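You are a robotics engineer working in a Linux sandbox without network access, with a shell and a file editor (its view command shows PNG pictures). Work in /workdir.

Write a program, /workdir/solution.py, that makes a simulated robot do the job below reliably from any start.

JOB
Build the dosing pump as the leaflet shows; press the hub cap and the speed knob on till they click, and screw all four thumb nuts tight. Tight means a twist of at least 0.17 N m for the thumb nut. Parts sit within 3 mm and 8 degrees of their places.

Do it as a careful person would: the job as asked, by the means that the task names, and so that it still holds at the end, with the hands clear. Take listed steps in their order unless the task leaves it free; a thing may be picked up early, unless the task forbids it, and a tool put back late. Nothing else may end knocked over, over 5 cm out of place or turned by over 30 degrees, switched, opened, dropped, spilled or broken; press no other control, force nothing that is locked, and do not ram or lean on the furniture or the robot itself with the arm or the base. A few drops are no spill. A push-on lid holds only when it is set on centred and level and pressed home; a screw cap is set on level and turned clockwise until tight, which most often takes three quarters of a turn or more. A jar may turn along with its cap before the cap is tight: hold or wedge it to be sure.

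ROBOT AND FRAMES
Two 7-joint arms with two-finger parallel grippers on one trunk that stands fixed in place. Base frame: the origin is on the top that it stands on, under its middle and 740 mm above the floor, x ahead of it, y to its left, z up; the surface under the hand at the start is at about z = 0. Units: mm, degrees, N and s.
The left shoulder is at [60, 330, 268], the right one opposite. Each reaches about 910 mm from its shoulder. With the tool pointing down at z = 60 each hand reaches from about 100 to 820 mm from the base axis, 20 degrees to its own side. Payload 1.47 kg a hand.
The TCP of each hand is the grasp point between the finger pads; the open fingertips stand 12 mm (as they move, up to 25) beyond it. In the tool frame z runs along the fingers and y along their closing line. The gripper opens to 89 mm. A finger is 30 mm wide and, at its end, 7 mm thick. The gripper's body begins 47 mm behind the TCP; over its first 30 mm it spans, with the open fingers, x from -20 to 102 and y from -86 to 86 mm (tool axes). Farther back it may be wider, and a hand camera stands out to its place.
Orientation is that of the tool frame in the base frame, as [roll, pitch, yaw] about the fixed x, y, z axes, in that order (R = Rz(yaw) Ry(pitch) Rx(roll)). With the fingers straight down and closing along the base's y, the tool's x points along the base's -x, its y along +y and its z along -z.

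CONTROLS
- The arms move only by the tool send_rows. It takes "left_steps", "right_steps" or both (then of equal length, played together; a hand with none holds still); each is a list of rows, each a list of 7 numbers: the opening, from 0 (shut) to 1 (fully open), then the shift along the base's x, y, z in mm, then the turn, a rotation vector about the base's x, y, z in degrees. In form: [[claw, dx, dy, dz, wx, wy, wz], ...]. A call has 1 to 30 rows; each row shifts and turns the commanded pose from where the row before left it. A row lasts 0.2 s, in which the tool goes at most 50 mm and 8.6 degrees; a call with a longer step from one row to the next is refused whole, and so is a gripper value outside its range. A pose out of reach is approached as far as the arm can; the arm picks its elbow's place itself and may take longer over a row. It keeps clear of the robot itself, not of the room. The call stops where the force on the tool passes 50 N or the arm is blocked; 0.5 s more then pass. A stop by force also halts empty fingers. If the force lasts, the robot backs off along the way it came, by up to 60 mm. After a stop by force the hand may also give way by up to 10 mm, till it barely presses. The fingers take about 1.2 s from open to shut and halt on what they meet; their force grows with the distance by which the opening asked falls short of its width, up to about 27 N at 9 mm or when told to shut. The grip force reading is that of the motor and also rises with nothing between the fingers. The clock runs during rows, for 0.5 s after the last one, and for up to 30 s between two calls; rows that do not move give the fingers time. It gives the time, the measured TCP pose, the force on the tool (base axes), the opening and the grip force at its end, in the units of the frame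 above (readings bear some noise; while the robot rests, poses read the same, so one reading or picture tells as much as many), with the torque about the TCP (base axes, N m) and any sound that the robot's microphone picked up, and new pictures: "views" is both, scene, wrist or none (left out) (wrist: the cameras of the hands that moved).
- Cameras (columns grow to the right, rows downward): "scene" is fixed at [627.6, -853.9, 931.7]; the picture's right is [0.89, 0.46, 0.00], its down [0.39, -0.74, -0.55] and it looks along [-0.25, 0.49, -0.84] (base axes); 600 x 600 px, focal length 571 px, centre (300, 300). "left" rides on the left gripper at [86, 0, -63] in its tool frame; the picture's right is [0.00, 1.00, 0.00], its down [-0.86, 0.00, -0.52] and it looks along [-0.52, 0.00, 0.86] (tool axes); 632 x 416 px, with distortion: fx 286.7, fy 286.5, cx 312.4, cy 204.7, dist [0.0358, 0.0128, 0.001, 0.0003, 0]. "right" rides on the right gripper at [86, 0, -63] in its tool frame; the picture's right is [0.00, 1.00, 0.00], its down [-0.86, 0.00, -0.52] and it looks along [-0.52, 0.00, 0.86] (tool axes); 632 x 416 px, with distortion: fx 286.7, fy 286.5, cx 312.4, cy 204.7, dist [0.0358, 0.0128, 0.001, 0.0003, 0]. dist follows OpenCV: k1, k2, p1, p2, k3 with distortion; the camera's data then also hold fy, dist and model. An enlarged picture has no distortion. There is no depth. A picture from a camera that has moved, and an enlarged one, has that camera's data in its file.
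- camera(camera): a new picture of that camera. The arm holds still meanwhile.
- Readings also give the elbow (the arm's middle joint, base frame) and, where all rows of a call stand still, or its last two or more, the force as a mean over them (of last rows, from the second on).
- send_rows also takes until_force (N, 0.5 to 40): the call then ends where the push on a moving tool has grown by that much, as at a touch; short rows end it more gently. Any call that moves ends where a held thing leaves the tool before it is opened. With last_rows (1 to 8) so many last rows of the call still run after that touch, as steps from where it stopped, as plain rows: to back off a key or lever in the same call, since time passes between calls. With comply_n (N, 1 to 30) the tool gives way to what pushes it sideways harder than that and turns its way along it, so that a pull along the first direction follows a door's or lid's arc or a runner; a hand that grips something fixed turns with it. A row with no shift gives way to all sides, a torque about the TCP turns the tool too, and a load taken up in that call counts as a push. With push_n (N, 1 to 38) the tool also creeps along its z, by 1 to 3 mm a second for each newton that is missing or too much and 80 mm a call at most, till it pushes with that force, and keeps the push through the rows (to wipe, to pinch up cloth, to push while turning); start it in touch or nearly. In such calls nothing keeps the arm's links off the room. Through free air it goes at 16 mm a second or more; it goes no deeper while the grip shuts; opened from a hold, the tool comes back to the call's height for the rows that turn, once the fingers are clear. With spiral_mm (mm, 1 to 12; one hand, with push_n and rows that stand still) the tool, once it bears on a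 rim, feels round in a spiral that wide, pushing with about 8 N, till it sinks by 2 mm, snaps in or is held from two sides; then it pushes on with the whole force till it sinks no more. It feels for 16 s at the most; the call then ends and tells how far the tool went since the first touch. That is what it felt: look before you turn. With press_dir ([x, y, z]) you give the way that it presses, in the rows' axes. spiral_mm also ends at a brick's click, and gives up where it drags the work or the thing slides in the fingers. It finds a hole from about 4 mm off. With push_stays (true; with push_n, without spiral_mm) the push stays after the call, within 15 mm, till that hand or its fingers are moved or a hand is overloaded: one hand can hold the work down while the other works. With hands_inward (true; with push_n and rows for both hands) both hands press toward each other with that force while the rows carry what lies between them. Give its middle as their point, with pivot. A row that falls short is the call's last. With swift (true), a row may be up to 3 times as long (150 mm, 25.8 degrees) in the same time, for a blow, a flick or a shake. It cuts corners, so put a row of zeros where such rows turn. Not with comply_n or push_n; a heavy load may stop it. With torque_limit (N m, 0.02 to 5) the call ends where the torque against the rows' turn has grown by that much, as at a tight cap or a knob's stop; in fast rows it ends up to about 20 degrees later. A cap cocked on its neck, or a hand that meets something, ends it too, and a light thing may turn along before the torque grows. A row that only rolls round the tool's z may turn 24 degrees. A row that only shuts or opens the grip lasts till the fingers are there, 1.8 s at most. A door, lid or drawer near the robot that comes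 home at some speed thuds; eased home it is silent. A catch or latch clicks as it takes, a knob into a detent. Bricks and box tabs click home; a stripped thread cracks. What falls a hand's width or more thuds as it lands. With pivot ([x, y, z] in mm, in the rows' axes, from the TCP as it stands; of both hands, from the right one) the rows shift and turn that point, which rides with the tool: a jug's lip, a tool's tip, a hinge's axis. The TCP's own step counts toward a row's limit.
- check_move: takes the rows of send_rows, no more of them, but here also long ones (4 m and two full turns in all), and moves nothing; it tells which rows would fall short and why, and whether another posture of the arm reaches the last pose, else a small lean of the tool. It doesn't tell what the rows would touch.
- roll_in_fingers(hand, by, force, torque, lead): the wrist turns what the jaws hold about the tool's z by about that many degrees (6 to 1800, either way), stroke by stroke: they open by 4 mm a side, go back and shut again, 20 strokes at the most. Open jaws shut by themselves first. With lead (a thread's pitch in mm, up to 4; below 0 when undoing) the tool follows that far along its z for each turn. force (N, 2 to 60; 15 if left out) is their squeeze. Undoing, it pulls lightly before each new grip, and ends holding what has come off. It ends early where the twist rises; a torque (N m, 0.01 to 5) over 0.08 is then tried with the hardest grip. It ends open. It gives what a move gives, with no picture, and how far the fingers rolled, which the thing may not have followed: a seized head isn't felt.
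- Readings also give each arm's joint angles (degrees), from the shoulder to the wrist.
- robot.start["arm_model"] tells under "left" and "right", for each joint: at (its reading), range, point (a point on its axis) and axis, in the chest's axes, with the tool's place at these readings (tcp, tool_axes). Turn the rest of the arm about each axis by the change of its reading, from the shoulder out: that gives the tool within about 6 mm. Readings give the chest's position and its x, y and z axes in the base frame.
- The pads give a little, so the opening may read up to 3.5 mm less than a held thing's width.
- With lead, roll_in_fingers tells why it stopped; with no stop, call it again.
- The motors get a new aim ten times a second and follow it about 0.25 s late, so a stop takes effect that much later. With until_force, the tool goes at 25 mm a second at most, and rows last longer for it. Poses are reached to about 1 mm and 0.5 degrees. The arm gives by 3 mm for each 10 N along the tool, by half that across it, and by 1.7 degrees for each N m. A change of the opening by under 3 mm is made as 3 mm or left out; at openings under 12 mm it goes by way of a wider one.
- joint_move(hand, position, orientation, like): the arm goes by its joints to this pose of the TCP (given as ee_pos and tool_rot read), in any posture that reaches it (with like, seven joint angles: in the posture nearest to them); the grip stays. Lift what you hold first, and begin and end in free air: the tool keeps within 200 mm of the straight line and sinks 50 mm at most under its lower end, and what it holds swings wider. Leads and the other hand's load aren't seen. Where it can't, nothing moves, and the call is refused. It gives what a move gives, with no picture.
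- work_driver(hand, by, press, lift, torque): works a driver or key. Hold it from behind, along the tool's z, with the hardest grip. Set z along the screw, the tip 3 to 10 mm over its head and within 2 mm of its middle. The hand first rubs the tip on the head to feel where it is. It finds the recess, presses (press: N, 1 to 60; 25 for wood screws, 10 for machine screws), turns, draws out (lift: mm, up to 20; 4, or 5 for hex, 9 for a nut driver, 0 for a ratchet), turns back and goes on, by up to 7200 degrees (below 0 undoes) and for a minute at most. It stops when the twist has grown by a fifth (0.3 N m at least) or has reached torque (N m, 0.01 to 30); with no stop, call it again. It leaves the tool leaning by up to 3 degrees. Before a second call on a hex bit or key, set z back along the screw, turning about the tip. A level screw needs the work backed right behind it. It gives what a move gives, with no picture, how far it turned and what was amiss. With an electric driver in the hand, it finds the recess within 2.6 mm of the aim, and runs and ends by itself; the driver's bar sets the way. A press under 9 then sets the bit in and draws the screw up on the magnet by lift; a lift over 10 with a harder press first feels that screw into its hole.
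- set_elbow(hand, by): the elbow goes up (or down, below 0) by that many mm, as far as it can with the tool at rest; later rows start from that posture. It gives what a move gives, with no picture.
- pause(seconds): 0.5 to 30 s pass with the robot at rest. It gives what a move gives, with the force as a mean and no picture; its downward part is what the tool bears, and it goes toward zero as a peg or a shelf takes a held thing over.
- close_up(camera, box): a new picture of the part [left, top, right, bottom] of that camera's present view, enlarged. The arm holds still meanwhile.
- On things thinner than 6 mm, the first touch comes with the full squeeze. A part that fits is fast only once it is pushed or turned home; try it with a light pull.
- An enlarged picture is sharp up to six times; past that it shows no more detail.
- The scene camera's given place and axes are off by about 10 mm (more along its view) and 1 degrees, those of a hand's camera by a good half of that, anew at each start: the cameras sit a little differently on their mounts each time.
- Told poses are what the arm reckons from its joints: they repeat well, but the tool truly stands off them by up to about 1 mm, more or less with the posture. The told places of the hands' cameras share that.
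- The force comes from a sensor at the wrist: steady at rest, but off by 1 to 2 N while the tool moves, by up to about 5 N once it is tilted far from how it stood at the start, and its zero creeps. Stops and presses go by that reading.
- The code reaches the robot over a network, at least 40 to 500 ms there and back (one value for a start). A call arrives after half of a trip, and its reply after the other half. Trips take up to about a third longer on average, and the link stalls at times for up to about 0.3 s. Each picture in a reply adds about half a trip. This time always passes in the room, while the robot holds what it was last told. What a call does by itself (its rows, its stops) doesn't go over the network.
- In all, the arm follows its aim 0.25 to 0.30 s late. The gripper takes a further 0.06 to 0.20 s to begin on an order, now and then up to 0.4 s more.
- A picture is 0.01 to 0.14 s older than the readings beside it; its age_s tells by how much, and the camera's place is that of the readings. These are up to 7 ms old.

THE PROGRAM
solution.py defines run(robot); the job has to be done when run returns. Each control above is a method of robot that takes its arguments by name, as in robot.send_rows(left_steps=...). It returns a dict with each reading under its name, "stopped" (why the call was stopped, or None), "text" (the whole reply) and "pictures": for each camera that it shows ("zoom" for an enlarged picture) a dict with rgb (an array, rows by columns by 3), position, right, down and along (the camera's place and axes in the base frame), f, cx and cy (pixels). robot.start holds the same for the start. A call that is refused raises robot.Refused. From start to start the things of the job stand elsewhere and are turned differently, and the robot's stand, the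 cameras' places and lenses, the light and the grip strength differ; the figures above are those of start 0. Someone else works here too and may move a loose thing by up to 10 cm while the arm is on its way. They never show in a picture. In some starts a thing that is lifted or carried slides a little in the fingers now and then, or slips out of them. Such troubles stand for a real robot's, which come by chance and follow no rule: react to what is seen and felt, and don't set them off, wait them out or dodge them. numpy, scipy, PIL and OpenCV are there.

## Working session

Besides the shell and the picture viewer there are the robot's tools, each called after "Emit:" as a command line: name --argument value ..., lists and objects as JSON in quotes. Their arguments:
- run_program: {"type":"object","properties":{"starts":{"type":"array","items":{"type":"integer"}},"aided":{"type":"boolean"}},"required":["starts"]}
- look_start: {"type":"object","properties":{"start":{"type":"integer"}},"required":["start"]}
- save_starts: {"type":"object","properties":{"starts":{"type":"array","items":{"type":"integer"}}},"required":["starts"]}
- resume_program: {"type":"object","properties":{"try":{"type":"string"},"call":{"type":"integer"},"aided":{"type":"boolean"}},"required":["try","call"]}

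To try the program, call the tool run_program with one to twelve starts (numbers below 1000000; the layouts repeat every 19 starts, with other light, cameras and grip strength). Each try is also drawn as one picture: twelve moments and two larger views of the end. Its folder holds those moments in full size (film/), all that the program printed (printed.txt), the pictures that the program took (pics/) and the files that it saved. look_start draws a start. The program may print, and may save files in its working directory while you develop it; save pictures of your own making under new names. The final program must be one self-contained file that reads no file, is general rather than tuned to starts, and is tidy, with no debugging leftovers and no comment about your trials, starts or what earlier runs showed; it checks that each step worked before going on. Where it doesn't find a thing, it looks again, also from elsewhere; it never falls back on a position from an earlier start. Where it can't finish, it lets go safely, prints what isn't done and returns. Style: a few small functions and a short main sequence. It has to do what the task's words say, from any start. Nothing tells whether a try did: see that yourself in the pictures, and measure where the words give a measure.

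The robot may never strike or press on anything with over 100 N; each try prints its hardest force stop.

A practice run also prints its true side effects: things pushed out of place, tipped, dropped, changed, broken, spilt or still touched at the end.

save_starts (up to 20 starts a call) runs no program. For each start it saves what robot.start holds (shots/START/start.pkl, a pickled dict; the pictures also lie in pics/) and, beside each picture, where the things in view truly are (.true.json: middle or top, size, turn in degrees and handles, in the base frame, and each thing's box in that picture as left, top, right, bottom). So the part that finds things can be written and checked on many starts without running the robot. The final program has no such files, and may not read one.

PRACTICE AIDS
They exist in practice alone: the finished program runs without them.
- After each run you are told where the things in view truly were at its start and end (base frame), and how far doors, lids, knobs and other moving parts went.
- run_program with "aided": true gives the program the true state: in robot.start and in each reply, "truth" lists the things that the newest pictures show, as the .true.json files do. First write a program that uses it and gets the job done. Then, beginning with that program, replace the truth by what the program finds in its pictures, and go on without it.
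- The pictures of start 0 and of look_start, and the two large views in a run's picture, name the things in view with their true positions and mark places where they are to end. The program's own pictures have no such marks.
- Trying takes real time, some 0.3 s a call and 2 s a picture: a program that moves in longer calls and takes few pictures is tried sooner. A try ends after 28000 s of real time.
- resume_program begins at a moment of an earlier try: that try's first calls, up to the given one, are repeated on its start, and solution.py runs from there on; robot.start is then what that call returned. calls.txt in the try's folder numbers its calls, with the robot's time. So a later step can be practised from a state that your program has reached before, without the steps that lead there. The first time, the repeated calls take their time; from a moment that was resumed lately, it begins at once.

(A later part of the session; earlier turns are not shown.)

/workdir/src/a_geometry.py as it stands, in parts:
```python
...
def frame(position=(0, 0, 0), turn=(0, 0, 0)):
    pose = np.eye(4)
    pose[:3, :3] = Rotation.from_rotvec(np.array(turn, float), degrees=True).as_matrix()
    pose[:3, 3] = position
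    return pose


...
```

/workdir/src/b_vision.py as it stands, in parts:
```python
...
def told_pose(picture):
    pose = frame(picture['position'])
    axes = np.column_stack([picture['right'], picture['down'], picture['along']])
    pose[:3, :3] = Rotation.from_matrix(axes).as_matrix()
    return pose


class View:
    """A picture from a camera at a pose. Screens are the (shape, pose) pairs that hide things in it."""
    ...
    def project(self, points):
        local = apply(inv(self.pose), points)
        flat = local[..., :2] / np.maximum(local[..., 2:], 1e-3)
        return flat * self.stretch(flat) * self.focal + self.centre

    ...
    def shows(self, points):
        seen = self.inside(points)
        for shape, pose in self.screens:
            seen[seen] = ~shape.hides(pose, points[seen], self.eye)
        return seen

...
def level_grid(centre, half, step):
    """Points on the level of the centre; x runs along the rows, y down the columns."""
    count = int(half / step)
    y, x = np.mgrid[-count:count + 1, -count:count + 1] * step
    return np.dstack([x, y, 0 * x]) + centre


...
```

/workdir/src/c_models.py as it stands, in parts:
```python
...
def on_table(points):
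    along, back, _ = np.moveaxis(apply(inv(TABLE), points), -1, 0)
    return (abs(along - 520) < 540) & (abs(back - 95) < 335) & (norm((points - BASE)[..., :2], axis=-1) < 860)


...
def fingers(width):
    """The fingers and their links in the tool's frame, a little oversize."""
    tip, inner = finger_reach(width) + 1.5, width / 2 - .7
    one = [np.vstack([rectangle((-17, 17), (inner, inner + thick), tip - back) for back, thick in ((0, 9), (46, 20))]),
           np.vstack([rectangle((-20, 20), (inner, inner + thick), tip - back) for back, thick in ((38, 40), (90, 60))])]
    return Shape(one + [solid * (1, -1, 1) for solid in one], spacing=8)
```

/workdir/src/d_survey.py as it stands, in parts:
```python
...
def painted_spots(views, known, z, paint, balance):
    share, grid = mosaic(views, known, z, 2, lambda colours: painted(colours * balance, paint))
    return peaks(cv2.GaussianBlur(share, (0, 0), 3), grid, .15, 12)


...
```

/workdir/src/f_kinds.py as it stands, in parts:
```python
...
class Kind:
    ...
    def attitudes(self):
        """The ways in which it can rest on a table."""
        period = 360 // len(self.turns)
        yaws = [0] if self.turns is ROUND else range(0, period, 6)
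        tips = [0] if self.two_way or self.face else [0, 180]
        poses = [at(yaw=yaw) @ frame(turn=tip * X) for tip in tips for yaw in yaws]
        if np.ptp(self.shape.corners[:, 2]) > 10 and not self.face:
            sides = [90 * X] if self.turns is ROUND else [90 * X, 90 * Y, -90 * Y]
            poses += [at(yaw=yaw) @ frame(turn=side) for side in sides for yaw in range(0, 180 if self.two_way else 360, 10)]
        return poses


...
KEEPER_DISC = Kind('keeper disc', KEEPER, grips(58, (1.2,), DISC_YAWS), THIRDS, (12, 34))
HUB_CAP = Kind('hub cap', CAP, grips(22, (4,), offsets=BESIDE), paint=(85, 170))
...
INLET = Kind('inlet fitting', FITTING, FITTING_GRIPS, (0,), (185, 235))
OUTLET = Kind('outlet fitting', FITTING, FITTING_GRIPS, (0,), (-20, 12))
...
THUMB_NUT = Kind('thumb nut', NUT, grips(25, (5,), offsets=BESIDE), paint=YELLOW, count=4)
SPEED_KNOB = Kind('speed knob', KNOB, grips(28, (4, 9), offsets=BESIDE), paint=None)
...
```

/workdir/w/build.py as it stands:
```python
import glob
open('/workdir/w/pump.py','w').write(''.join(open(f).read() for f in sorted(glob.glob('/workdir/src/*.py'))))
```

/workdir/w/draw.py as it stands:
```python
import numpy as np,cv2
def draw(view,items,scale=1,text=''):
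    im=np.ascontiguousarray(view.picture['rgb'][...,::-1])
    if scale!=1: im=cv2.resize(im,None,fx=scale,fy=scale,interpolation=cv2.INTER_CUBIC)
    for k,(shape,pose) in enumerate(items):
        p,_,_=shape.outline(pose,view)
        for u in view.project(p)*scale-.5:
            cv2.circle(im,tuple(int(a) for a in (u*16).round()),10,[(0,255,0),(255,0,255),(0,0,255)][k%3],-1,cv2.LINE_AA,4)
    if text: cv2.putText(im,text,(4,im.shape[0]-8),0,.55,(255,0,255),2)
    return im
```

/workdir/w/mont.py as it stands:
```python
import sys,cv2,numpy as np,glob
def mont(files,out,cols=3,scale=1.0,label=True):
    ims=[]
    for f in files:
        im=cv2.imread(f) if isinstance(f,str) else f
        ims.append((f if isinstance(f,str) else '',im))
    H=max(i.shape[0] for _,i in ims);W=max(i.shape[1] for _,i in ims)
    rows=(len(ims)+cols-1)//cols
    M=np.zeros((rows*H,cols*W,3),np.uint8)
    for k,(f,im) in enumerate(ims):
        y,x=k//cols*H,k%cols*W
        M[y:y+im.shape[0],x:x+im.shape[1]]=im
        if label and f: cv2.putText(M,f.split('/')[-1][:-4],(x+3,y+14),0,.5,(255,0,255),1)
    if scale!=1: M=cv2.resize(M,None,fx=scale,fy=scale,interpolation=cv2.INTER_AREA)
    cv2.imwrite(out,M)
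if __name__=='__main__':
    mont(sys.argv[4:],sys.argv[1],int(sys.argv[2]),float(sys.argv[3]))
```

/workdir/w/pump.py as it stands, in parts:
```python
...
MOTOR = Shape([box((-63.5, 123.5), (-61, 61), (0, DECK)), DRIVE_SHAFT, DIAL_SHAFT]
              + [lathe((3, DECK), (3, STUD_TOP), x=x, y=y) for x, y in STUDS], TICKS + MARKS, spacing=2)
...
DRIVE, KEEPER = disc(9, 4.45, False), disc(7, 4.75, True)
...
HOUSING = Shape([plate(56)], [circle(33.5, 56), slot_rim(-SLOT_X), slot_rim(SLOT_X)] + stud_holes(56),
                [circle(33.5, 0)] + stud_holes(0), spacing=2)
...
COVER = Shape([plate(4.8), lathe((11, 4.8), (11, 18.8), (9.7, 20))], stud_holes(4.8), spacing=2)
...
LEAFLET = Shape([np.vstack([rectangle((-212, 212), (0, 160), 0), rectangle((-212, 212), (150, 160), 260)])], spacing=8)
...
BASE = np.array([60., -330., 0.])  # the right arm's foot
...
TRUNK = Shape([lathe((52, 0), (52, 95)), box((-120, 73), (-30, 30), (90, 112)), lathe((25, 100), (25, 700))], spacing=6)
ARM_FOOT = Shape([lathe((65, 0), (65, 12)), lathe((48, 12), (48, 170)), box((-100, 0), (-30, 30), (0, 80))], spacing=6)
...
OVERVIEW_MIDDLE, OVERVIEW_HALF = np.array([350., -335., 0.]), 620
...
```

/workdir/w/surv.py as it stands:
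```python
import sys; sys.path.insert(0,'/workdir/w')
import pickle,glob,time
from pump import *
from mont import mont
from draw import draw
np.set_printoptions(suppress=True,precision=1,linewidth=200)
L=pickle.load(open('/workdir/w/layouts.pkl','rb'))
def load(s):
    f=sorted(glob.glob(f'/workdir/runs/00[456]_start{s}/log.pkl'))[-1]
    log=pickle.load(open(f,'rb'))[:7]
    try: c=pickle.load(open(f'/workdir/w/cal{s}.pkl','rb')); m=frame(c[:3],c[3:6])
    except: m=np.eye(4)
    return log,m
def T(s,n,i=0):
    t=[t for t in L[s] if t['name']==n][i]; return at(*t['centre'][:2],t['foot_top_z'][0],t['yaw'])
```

View /workdir/w/leaf2.png

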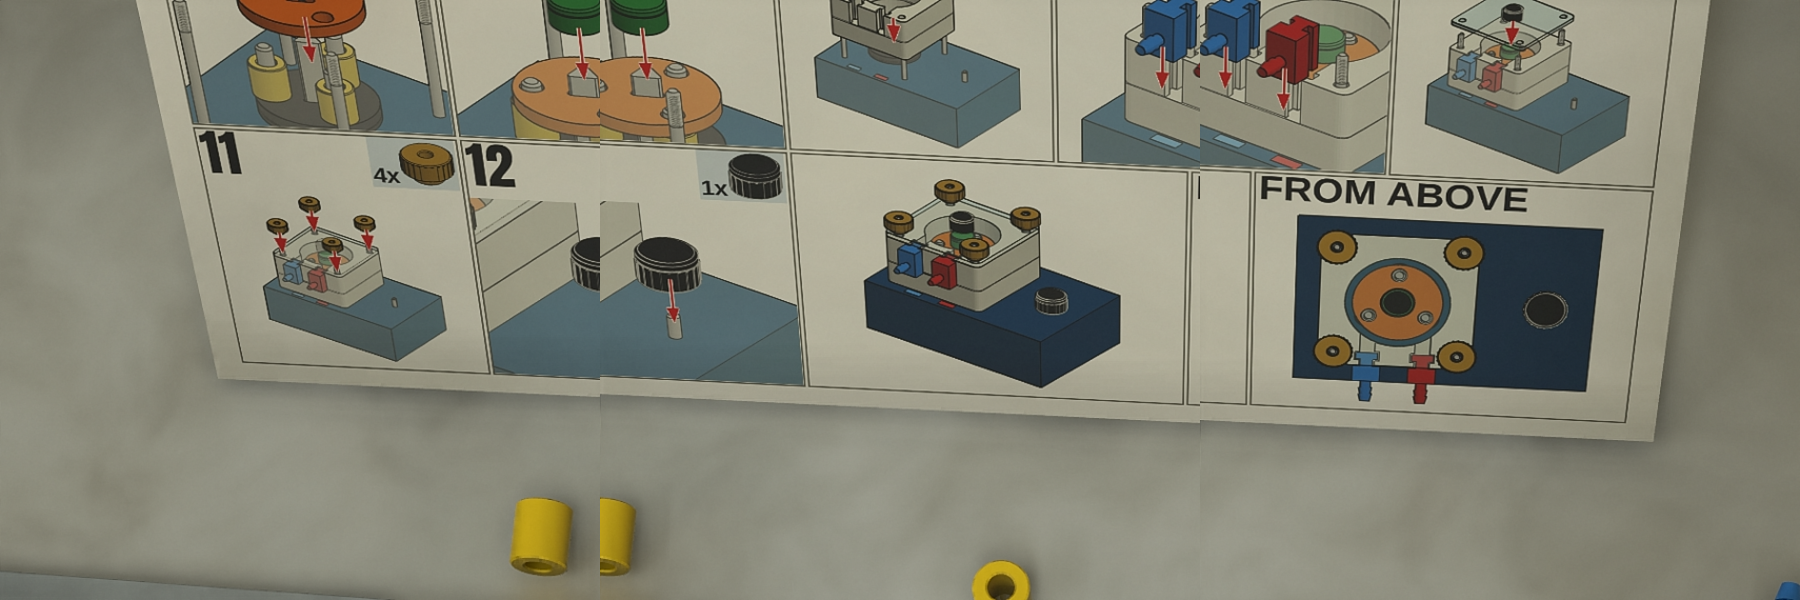

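View /workdir/w/leaf1.png

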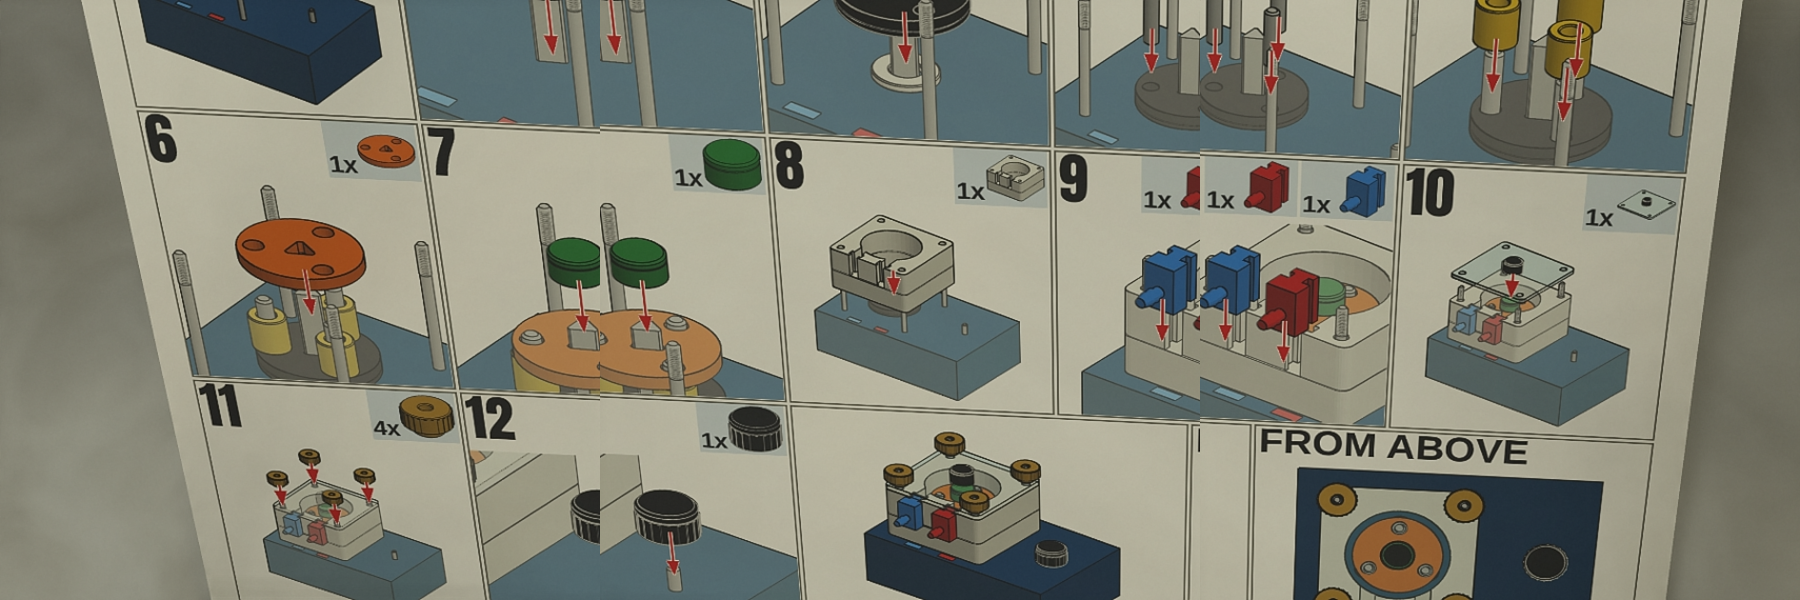

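```bash
cd /workdir; cat runs/009_start12/solution.py | head -90; head -c 1500 runs/009_start12/calls.txt; python3 -c "
import pickle,numpy as np
np.set_printoptions(suppress=True,precision=1)
L=pickle.load(open('w/layouts.pkl','rb'))
for t in L[0]: print({k:v for k,v in t.items()})
" | cut -c1-250
```

```text
import sys; sys.path.insert(0,'/workdir/w')
from lib import *
import os
def run(robot):
    sys.stdout=open("log.txt","w",buffering=1)
    s=int(os.getcwd().split('start')[1])%19
    L=pickle.load(open('/workdir/w/layouts.pkl','rb'))[s]
    l=Arm(robot,'left'); l.go([l.p[0],l.p[1],400]); l.go([230,170,560])
    a=Arm(robot)
    a.go([a.p[0],a.p[1],380])
    def get(n,i=0): return np.array([t for t in L if t['name']==n][i]['centre'])
    m=[t for t in L if t['name']=='pump motor'][0]; M=np.array(m['centre']); M[2]=62; Rm=rz(m['yaw'])
    H=[t for t in L if t['name']=='track housing'][0]
    todo=[('shaft',M+Rm@[-30,0,40],22,190),('dial',M+Rm@[65,0,6],25,220),('stud',M+Rm@[10,40,66],18,170),('housing',get('track housing')+[0,0,20],70,200),('slots',get('track housing')+rz(H['yaw'])@[0,-42,22],35,170),
      ('nut',get('thumb nut'),18,170),('cover',get('pump cover'),70,190),('outlet',get('outlet fitting'),26,170),('cap',get('hub cap'),18,200),('knob',get('speed knob'),20,170),
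      ('washer',get('thrust washer'),22,170),('keeper',get('keeper disc'),34,170),('drive',get('drive disc'),34,170),('pin',get('roller pin',1)+[0,0,5],18,170),('roller',[t for t in L if t['name']=='roller' and t['centre'][1]<-150][0]['centre'],18,190)]
    for n,X,rad,d in todo:
        X=np.array(X); h=heading(X)
        a.go([a.p[0],a.p[1],230]); a.go([X[0],X[1],230],h+180,0)
        for y,t in ((180,31),(120,0),(240,0),(180,-15)):
            if n=='roller' and y==240: y=200
            a.view(X,h+y,t,d); a.zoom_at(X,rad); a.log[-1]['name']=n
    a.save()
1 1.7 s send_rows
2 4.2 s send_rows
3 5.2 s send_rows
4 6.9 s send_rows
5 12.4 s send_rows
6 14.5 s send_rows
7 14.8 s close_up
8 17.6 s send_rows
9 18.0 s close_up
10 22.4 s send_rows
11 22.7 s close_up
12 25.5 s send_rows
13 25.8 s close_up
14 27.0 s send_rows
15 28.7 s send_rows
16 30.4 s send_rows
17 30.6 s close_up
18 33.5 s send_rows
19 33.8 s close_up
20 38.2 s send_rows
21 38.6 s close_up
22 41.5 s send_rows
23 41.8 s close_up
24 43.2 s send_rows
25 45.0 s send_rows
26 46.6 s send_rows
27 46.9 s close_up
28 49.7 s send_rows
29 50.0 s close_up
30 54.4 s send_rows
31 54.8 s close_up
32 57.6 s send_rows
33 57.9 s close_up
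34 59.2 s send_rows
35 61.1 s send_rows
36 62.9 s send_rows
37 63.2 s close_up
38 66.2 s send_rows
39 66.5 s close_up
40 71.0 s send_rows
41 71.3 s close_up
42 74.2 s send_rows
43 74.5 s close_up
44 76.1 s send_rows
45 77.6 s send_rows
46 79.5 s send_rows
47 79.8 s close_up
48 82.6 s send_rows
49 82.8 s close_up
50 87.3 s send_rows
51 87.6 s close_up
52 90.4 s send_rows
53 90.7 s close_up
54 92.3 s send_rows
55 94.4 s send_rows
56 96.3 s send_rows
57 96.6 s close_up
58 99.6 s send_rows
59 99.9 s close_up
60 104.1 s send_rows
61 104.4 s close_up
62 107.2 s send_rows
63 107.5 s close_up
64 109.2 s send_rows
65 110.6 s send_rows
66 112.5 s send_rows
67 112.8 s close_up
68 115.8 s send_rows
69 116.1 s close_up
70 120.3 s send_rows
71 120.8 s close_up
72 124.2 s send_rows
73 124.5 s close_up
74 125.7 s send_rows
75 128.2 s send_rows
76 130.3 s send_rows
77 1{'name': 'pump motor', 'centre': [307.0, -331.0, 69.0], 'size': [190.0, 125.0, 138.0], 'yaw': -59.0, 'tilt': 0, 'foot_top_z': [0.0, 138.0]}
{'name': 'thrust washer', 'centre': [318.0, -79.0, 22.0], 'size': [30.0, 30.0, 4.0], 'yaw': -48.0, 'tilt': 0, 'foot_top_z': [20.0, 24.0]}
{'name': 'drive disc', 'centre': [221.0, 29.0, 25.0], 'size': [58.0, 58.0, 9.0], 'yaw': -48.0, 'tilt': 0, 'foot_top_z': [20.0, 29.0]}
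{'name': 'roller pin', 'centre': [169.0, -18.0, 22.0], 'size': [8.0, 8.0, 36.0], 'yaw': -48.0, 'tilt': 0, 'foot_top_z': [4.0, 40.0]}
{'name': 'roller', 'centre': [297.0, 39.0, 10.0], 'size': [18.0, 17.0, 20.0], 'yaw': -30.0, 'tilt': 0, 'foot_top_z': [0.0, 20.0]}
{'name': 'roller pin', 'centre': [202.0, -55.0, 22.0], 'size': [8.0, 8.0, 36.0], 'yaw': -48.0, 'tilt': 0, 'foot_top_z': [4.0, 40.0]}
{'name': 'roller', 'centre': [409.0, -272.0, 10.0], 'size': [18.0, 17.0, 20.0], 'yaw': 71.0, 'tilt': 0, 'foot_top_z': [0.0, 20.0]}
{'name': 'roller pin', 'centre': [235.0, -92.0, 22.0], 'size': [8.0, 8.0, 36.0], 'yaw': -48.0, 'tilt': 0, 'foot_top_z': [4.0, 40.0]}
{'name': 'roller', 'centre': [417.0, -180.0, 10.0], 'size': [18.0, 17.0, 20.0], 'yaw': -148.0, 'tilt': 0, 'foot_top_z': [0.0, 20.0]}
{'name': 'keeper disc', 'centre': [271.0, -27.0, 24.0], 'size': [58.0, 58.0, 7.0], 'yaw': -48.0, 'tilt': 0, 'foot_top_z': [20.0, 27.0]}
{'name': 'track housing', 'centre': [534.0, -311.0, 28.0], 'size': [100.0, 100.0, 56.0], 'yaw': -115.0, 'tilt': 0, 'foot_top_z': [0.0, 56.0]}
{'name': 'inlet fitting', 'centre': [509.0, -541.0, 15.0], 'size': [18.0, 39.0, 29.0], 'yaw': -129.0, 'tilt': 0, 'foot_top_z': [0.0, 29.0]}
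{'name': 'outlet fitting', 'centre': [733.0, -569.0, 15.0], 'size': [18.0, 39.0, 29.0], 'yaw': 27.0, 'tilt': 0, 'foot_top_z': [0.0, 29.0]}
{'name': 'pump cover', 'centre': [666.0, -399.0, 30.0], 'size': [100.0, 100.0, 20.0], 'yaw': -41.0, 'tilt': 0, 'foot_top_z': [20.0, 40.0]}
{'name': 'speed knob', 'centre': [456.0, -390.0, 9.0], 'size': [28.0, 28.0, 18.0], 'yaw': 128.0, 'tilt': 0, 'foot_top_z': [0.0, 18.0]}
{'name': 'thumb nut', 'centre': [783.0, -539.0, 8.0], 'size': [25.0, 25.0, 16.0], 'yaw': -49.0, 'tilt': 0, 'foot_top_z': [0.0, 16.0]}
{'name': 'hub cap', 'centre': [145.0, -267.0, 7.0], 'size': [22.0, 22.0, 13.0], 'yaw': 65.0, 'tilt': 0, 'foot_top_z': [0.0, 13.0]}
```

```bash
cd /workdir; sed -i 's/\[90 \* X, 90 \* Y, -90 \* Y\]/[-90 * X, 90 * Y, -90 * Y]/' src/f_kinds.py; python3 w/build.py; cat > w/t_paint.py <<'E'
from surv import *
def views(s):
    log,m=load(s)
    return [View(e['pic'],told_pose(e['pic'])@m,[(fingers(89),frame(e['p'])@np.block([[e['R'],np.zeros((3,1))],[np.zeros((1,3)),1]]))]) for e in log]
def balance_of(V):
    cols=[]
    for v in V:
        g=level_grid(OVERVIEW_MIDDLE,OVERVIEW_HALF,20); p=g[on_table(g)]; p=p[v.shows(p)]
        u=v.project(p).astype(int); cols.append(v.picture['rgb'][u[:,1],u[:,0]])
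    m=np.median(np.vstack(cols),0); return m
if __name__=='__main__':
  for s in map(int,sys.argv[1:]):
    V=views(s); t=time.time(); m=balance_of(V); bal=m.mean()/m
    lf,r=pickle.load(open(f'w/large{s}.pkl','rb'))
    known=[(TRUNK,np.eye(4)),(ARM_FOOT,frame(BASE)),(LEAFLET,lf),(MOTOR,r['pump motor']),(HOUSING,r['track housing']),(COVER,r['pump cover'])]
    out=[]
    for k,names in ((KEEPER_DISC,['keeper disc']),(INLET,['inlet fitting']),(OUTLET,['outlet fitting']),(HUB_CAP,['hub cap']),(THUMB_NUT,['thumb nut','roller']),(SPEED_KNOB,['speed knob'])):
        kn=known+([(KEEPER,T(s,'keeper disc')),(DRIVE,T(s,'drive disc'))] if k is not KEEPER_DISC else [])
        sp=painted_spots(V,kn,24 if k is KEEPER_DISC else 12,k.paint,bal)
        P=[p for p in L[s] if p['name'] in names]
        res=[]
        for p in P:
            d=[norm(q[:2]-p['centre'][:2]) for q in sp]
            res.append(f'{np.argmin(d)}:{min(d):.0f}' if d else '--')
        out.append(f'{k.name[:5]} n={len(sp)} '+','.join(res))
    print(s,m,' | '.join(out),round(time.time()-t,1))
E
cd /workdir; (python3 w/t_paint.py 0 1 2 3 4 5 6 7 8 9 > /tmp/a.txt 2>&1 & python3 w/t_paint.py 10 11 12 13 14 15 16 17 18 > /tmp/b.txt 2>&1; wait); cat /tmp/a.txt /tmp/b.txt
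```

```text
0 [153. 146. 133.] keepe n=10 0:9 | inlet n=3 0:6 | outle n=3 0:2 | hub c n=1 0:4 | thumb n=7 4:2,6:3,5:3,1:2 | speed n=12 1:1 4.5
1 [133. 132. 119.] keepe n=11 1:12 | inlet n=2 0:4 | outle n=3 0:6 | hub c n=1 0:2 | thumb n=7 4:2,6:4,5:2,0:3,2:4,3:2 | speed n=12 0:2 4.1
2 [135. 137. 132.] keepe n=10 0:11 | inlet n=2 0:8 | outle n=2 0:7 | hub c n=1 0:2 | thumb n=7 6:6,5:5,4:4,1:4 | speed n=12 1:4 4.2
3 [141. 138. 126.] keepe n=10 0:8 | inlet n=3 0:6 | outle n=3 0:9 | hub c n=1 0:7 | thumb n=7 5:9,4:6,6:8 | speed n=12 6:8 5.1
4 [154. 148. 126.] keepe n=11 0:9 | inlet n=3 0:2 | outle n=3 0:2 | hub c n=1 0:4 | thumb n=7 5:4,4:4,3:6,1:7 | speed n=12 4:4 4.2
5 [154. 160. 154.] keepe n=9 1:13 | inlet n=3 0:7 | outle n=3 0:7 | hub c n=1 0:3 | thumb n=7 4:1,6:4,5:1 | speed n=12 0:4 4.3
6 [130. 123. 108.] keepe n=10 1:10 | inlet n=2 0:11 | outle n=2 0:12 | hub c n=1 0:7 | thumb n=7 4:7,5:6,6:7,1:8 | speed n=12 0:8 4.4
7 [144. 142. 132.] keepe n=11 0:10 | inlet n=3 1:6 | outle n=3 1:14 | hub c n=1 0:10 | thumb n=7 5:6,6:9,4:11,1:12 | speed n=12 0:10 4.5
8 [148. 142. 133.] keepe n=10 2:9 | inlet n=2 0:5 | outle n=2 0:9 | hub c n=1 0:4 | thumb n=7 5:4,4:4,3:2 | speed n=12 0:4 4.4
9 [137. 134. 124.] keepe n=10 1:8 | inlet n=2 0:6 | outle n=4 0:8 | hub c n=1 0:5 | thumb n=9 4:6,5:5,3:4 | speed n=12 3:5 4.2
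10 [146. 135. 116.] keepe n=12 0:13 | inlet n=3 0:6 | outle n=2 0:8 | hub c n=1 0:4 | thumb n=7 6:2,4:1,5:3,0:4 | speed n=12 0:2 4.4
11 [149. 145. 137.] keepe n=12 2:13 | inlet n=2 0:7 | outle n=4 0:7 | hub c n=1 0:1 | thumb n=7 6:0,2:2,0:2,5:1,4:1 | speed n=12 4:7 4.9
12 [139. 132. 120.] keepe n=10 0:12 | inlet n=4 0:5 | outle n=2 0:8 | hub c n=1 0:1 | thumb n=7 6:1,5:1,0:1,4:1 | speed n=12 0:0 5.1
13 [138. 135. 127.] keepe n=11 1:13 | inlet n=3 0:4 | outle n=2 0:6 | hub c n=1 0:1 | thumb n=7 4:1,5:1,6:2,0:2,1:0,3:2 | speed n=12 1:1 4.5
14 [138. 132. 119.] keepe n=12 0:10 | inlet n=3 0:6 | outle n=3 0:6 | hub c n=1 0:7 | thumb n=7 6:5,5:4,2:3,3:3,1:4,0:4,4:5 | speed n=12 1:1 4.2
15 [153. 150. 142.] keepe n=10 0:10 | inlet n=4 0:7 | outle n=3 0:4 | hub c n=1 0:4 | thumb n=7 4:4,6:4,3:3,1:3,0:6,2:2,5:3 | speed n=12 1:2 4.2
16 [146.  142.  131.5] keepe n=10 1:9 | inlet n=3 0:9 | outle n=5 1:11 | hub c n=1 0:7 | thumb n=9 5:8,4:6,6:7 | speed n=12 0:5 4.5
17 [150. 141. 126.] keepe n=11 1:13 | inlet n=3 0:2 | outle n=2 0:6 | hub c n=1 0:2 | thumb n=7 5:1,3:0,6:1 | speed n=12 0:3 4.4
18 [124. 122. 112.] keepe n=10 0:13 | inlet n=3 0:6 | outle n=3 0:4 | hub c n=1 0:4 | thumb n=7 6:1,5:1,4:1,2:1 | speed n=12 0:1 4.6
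```

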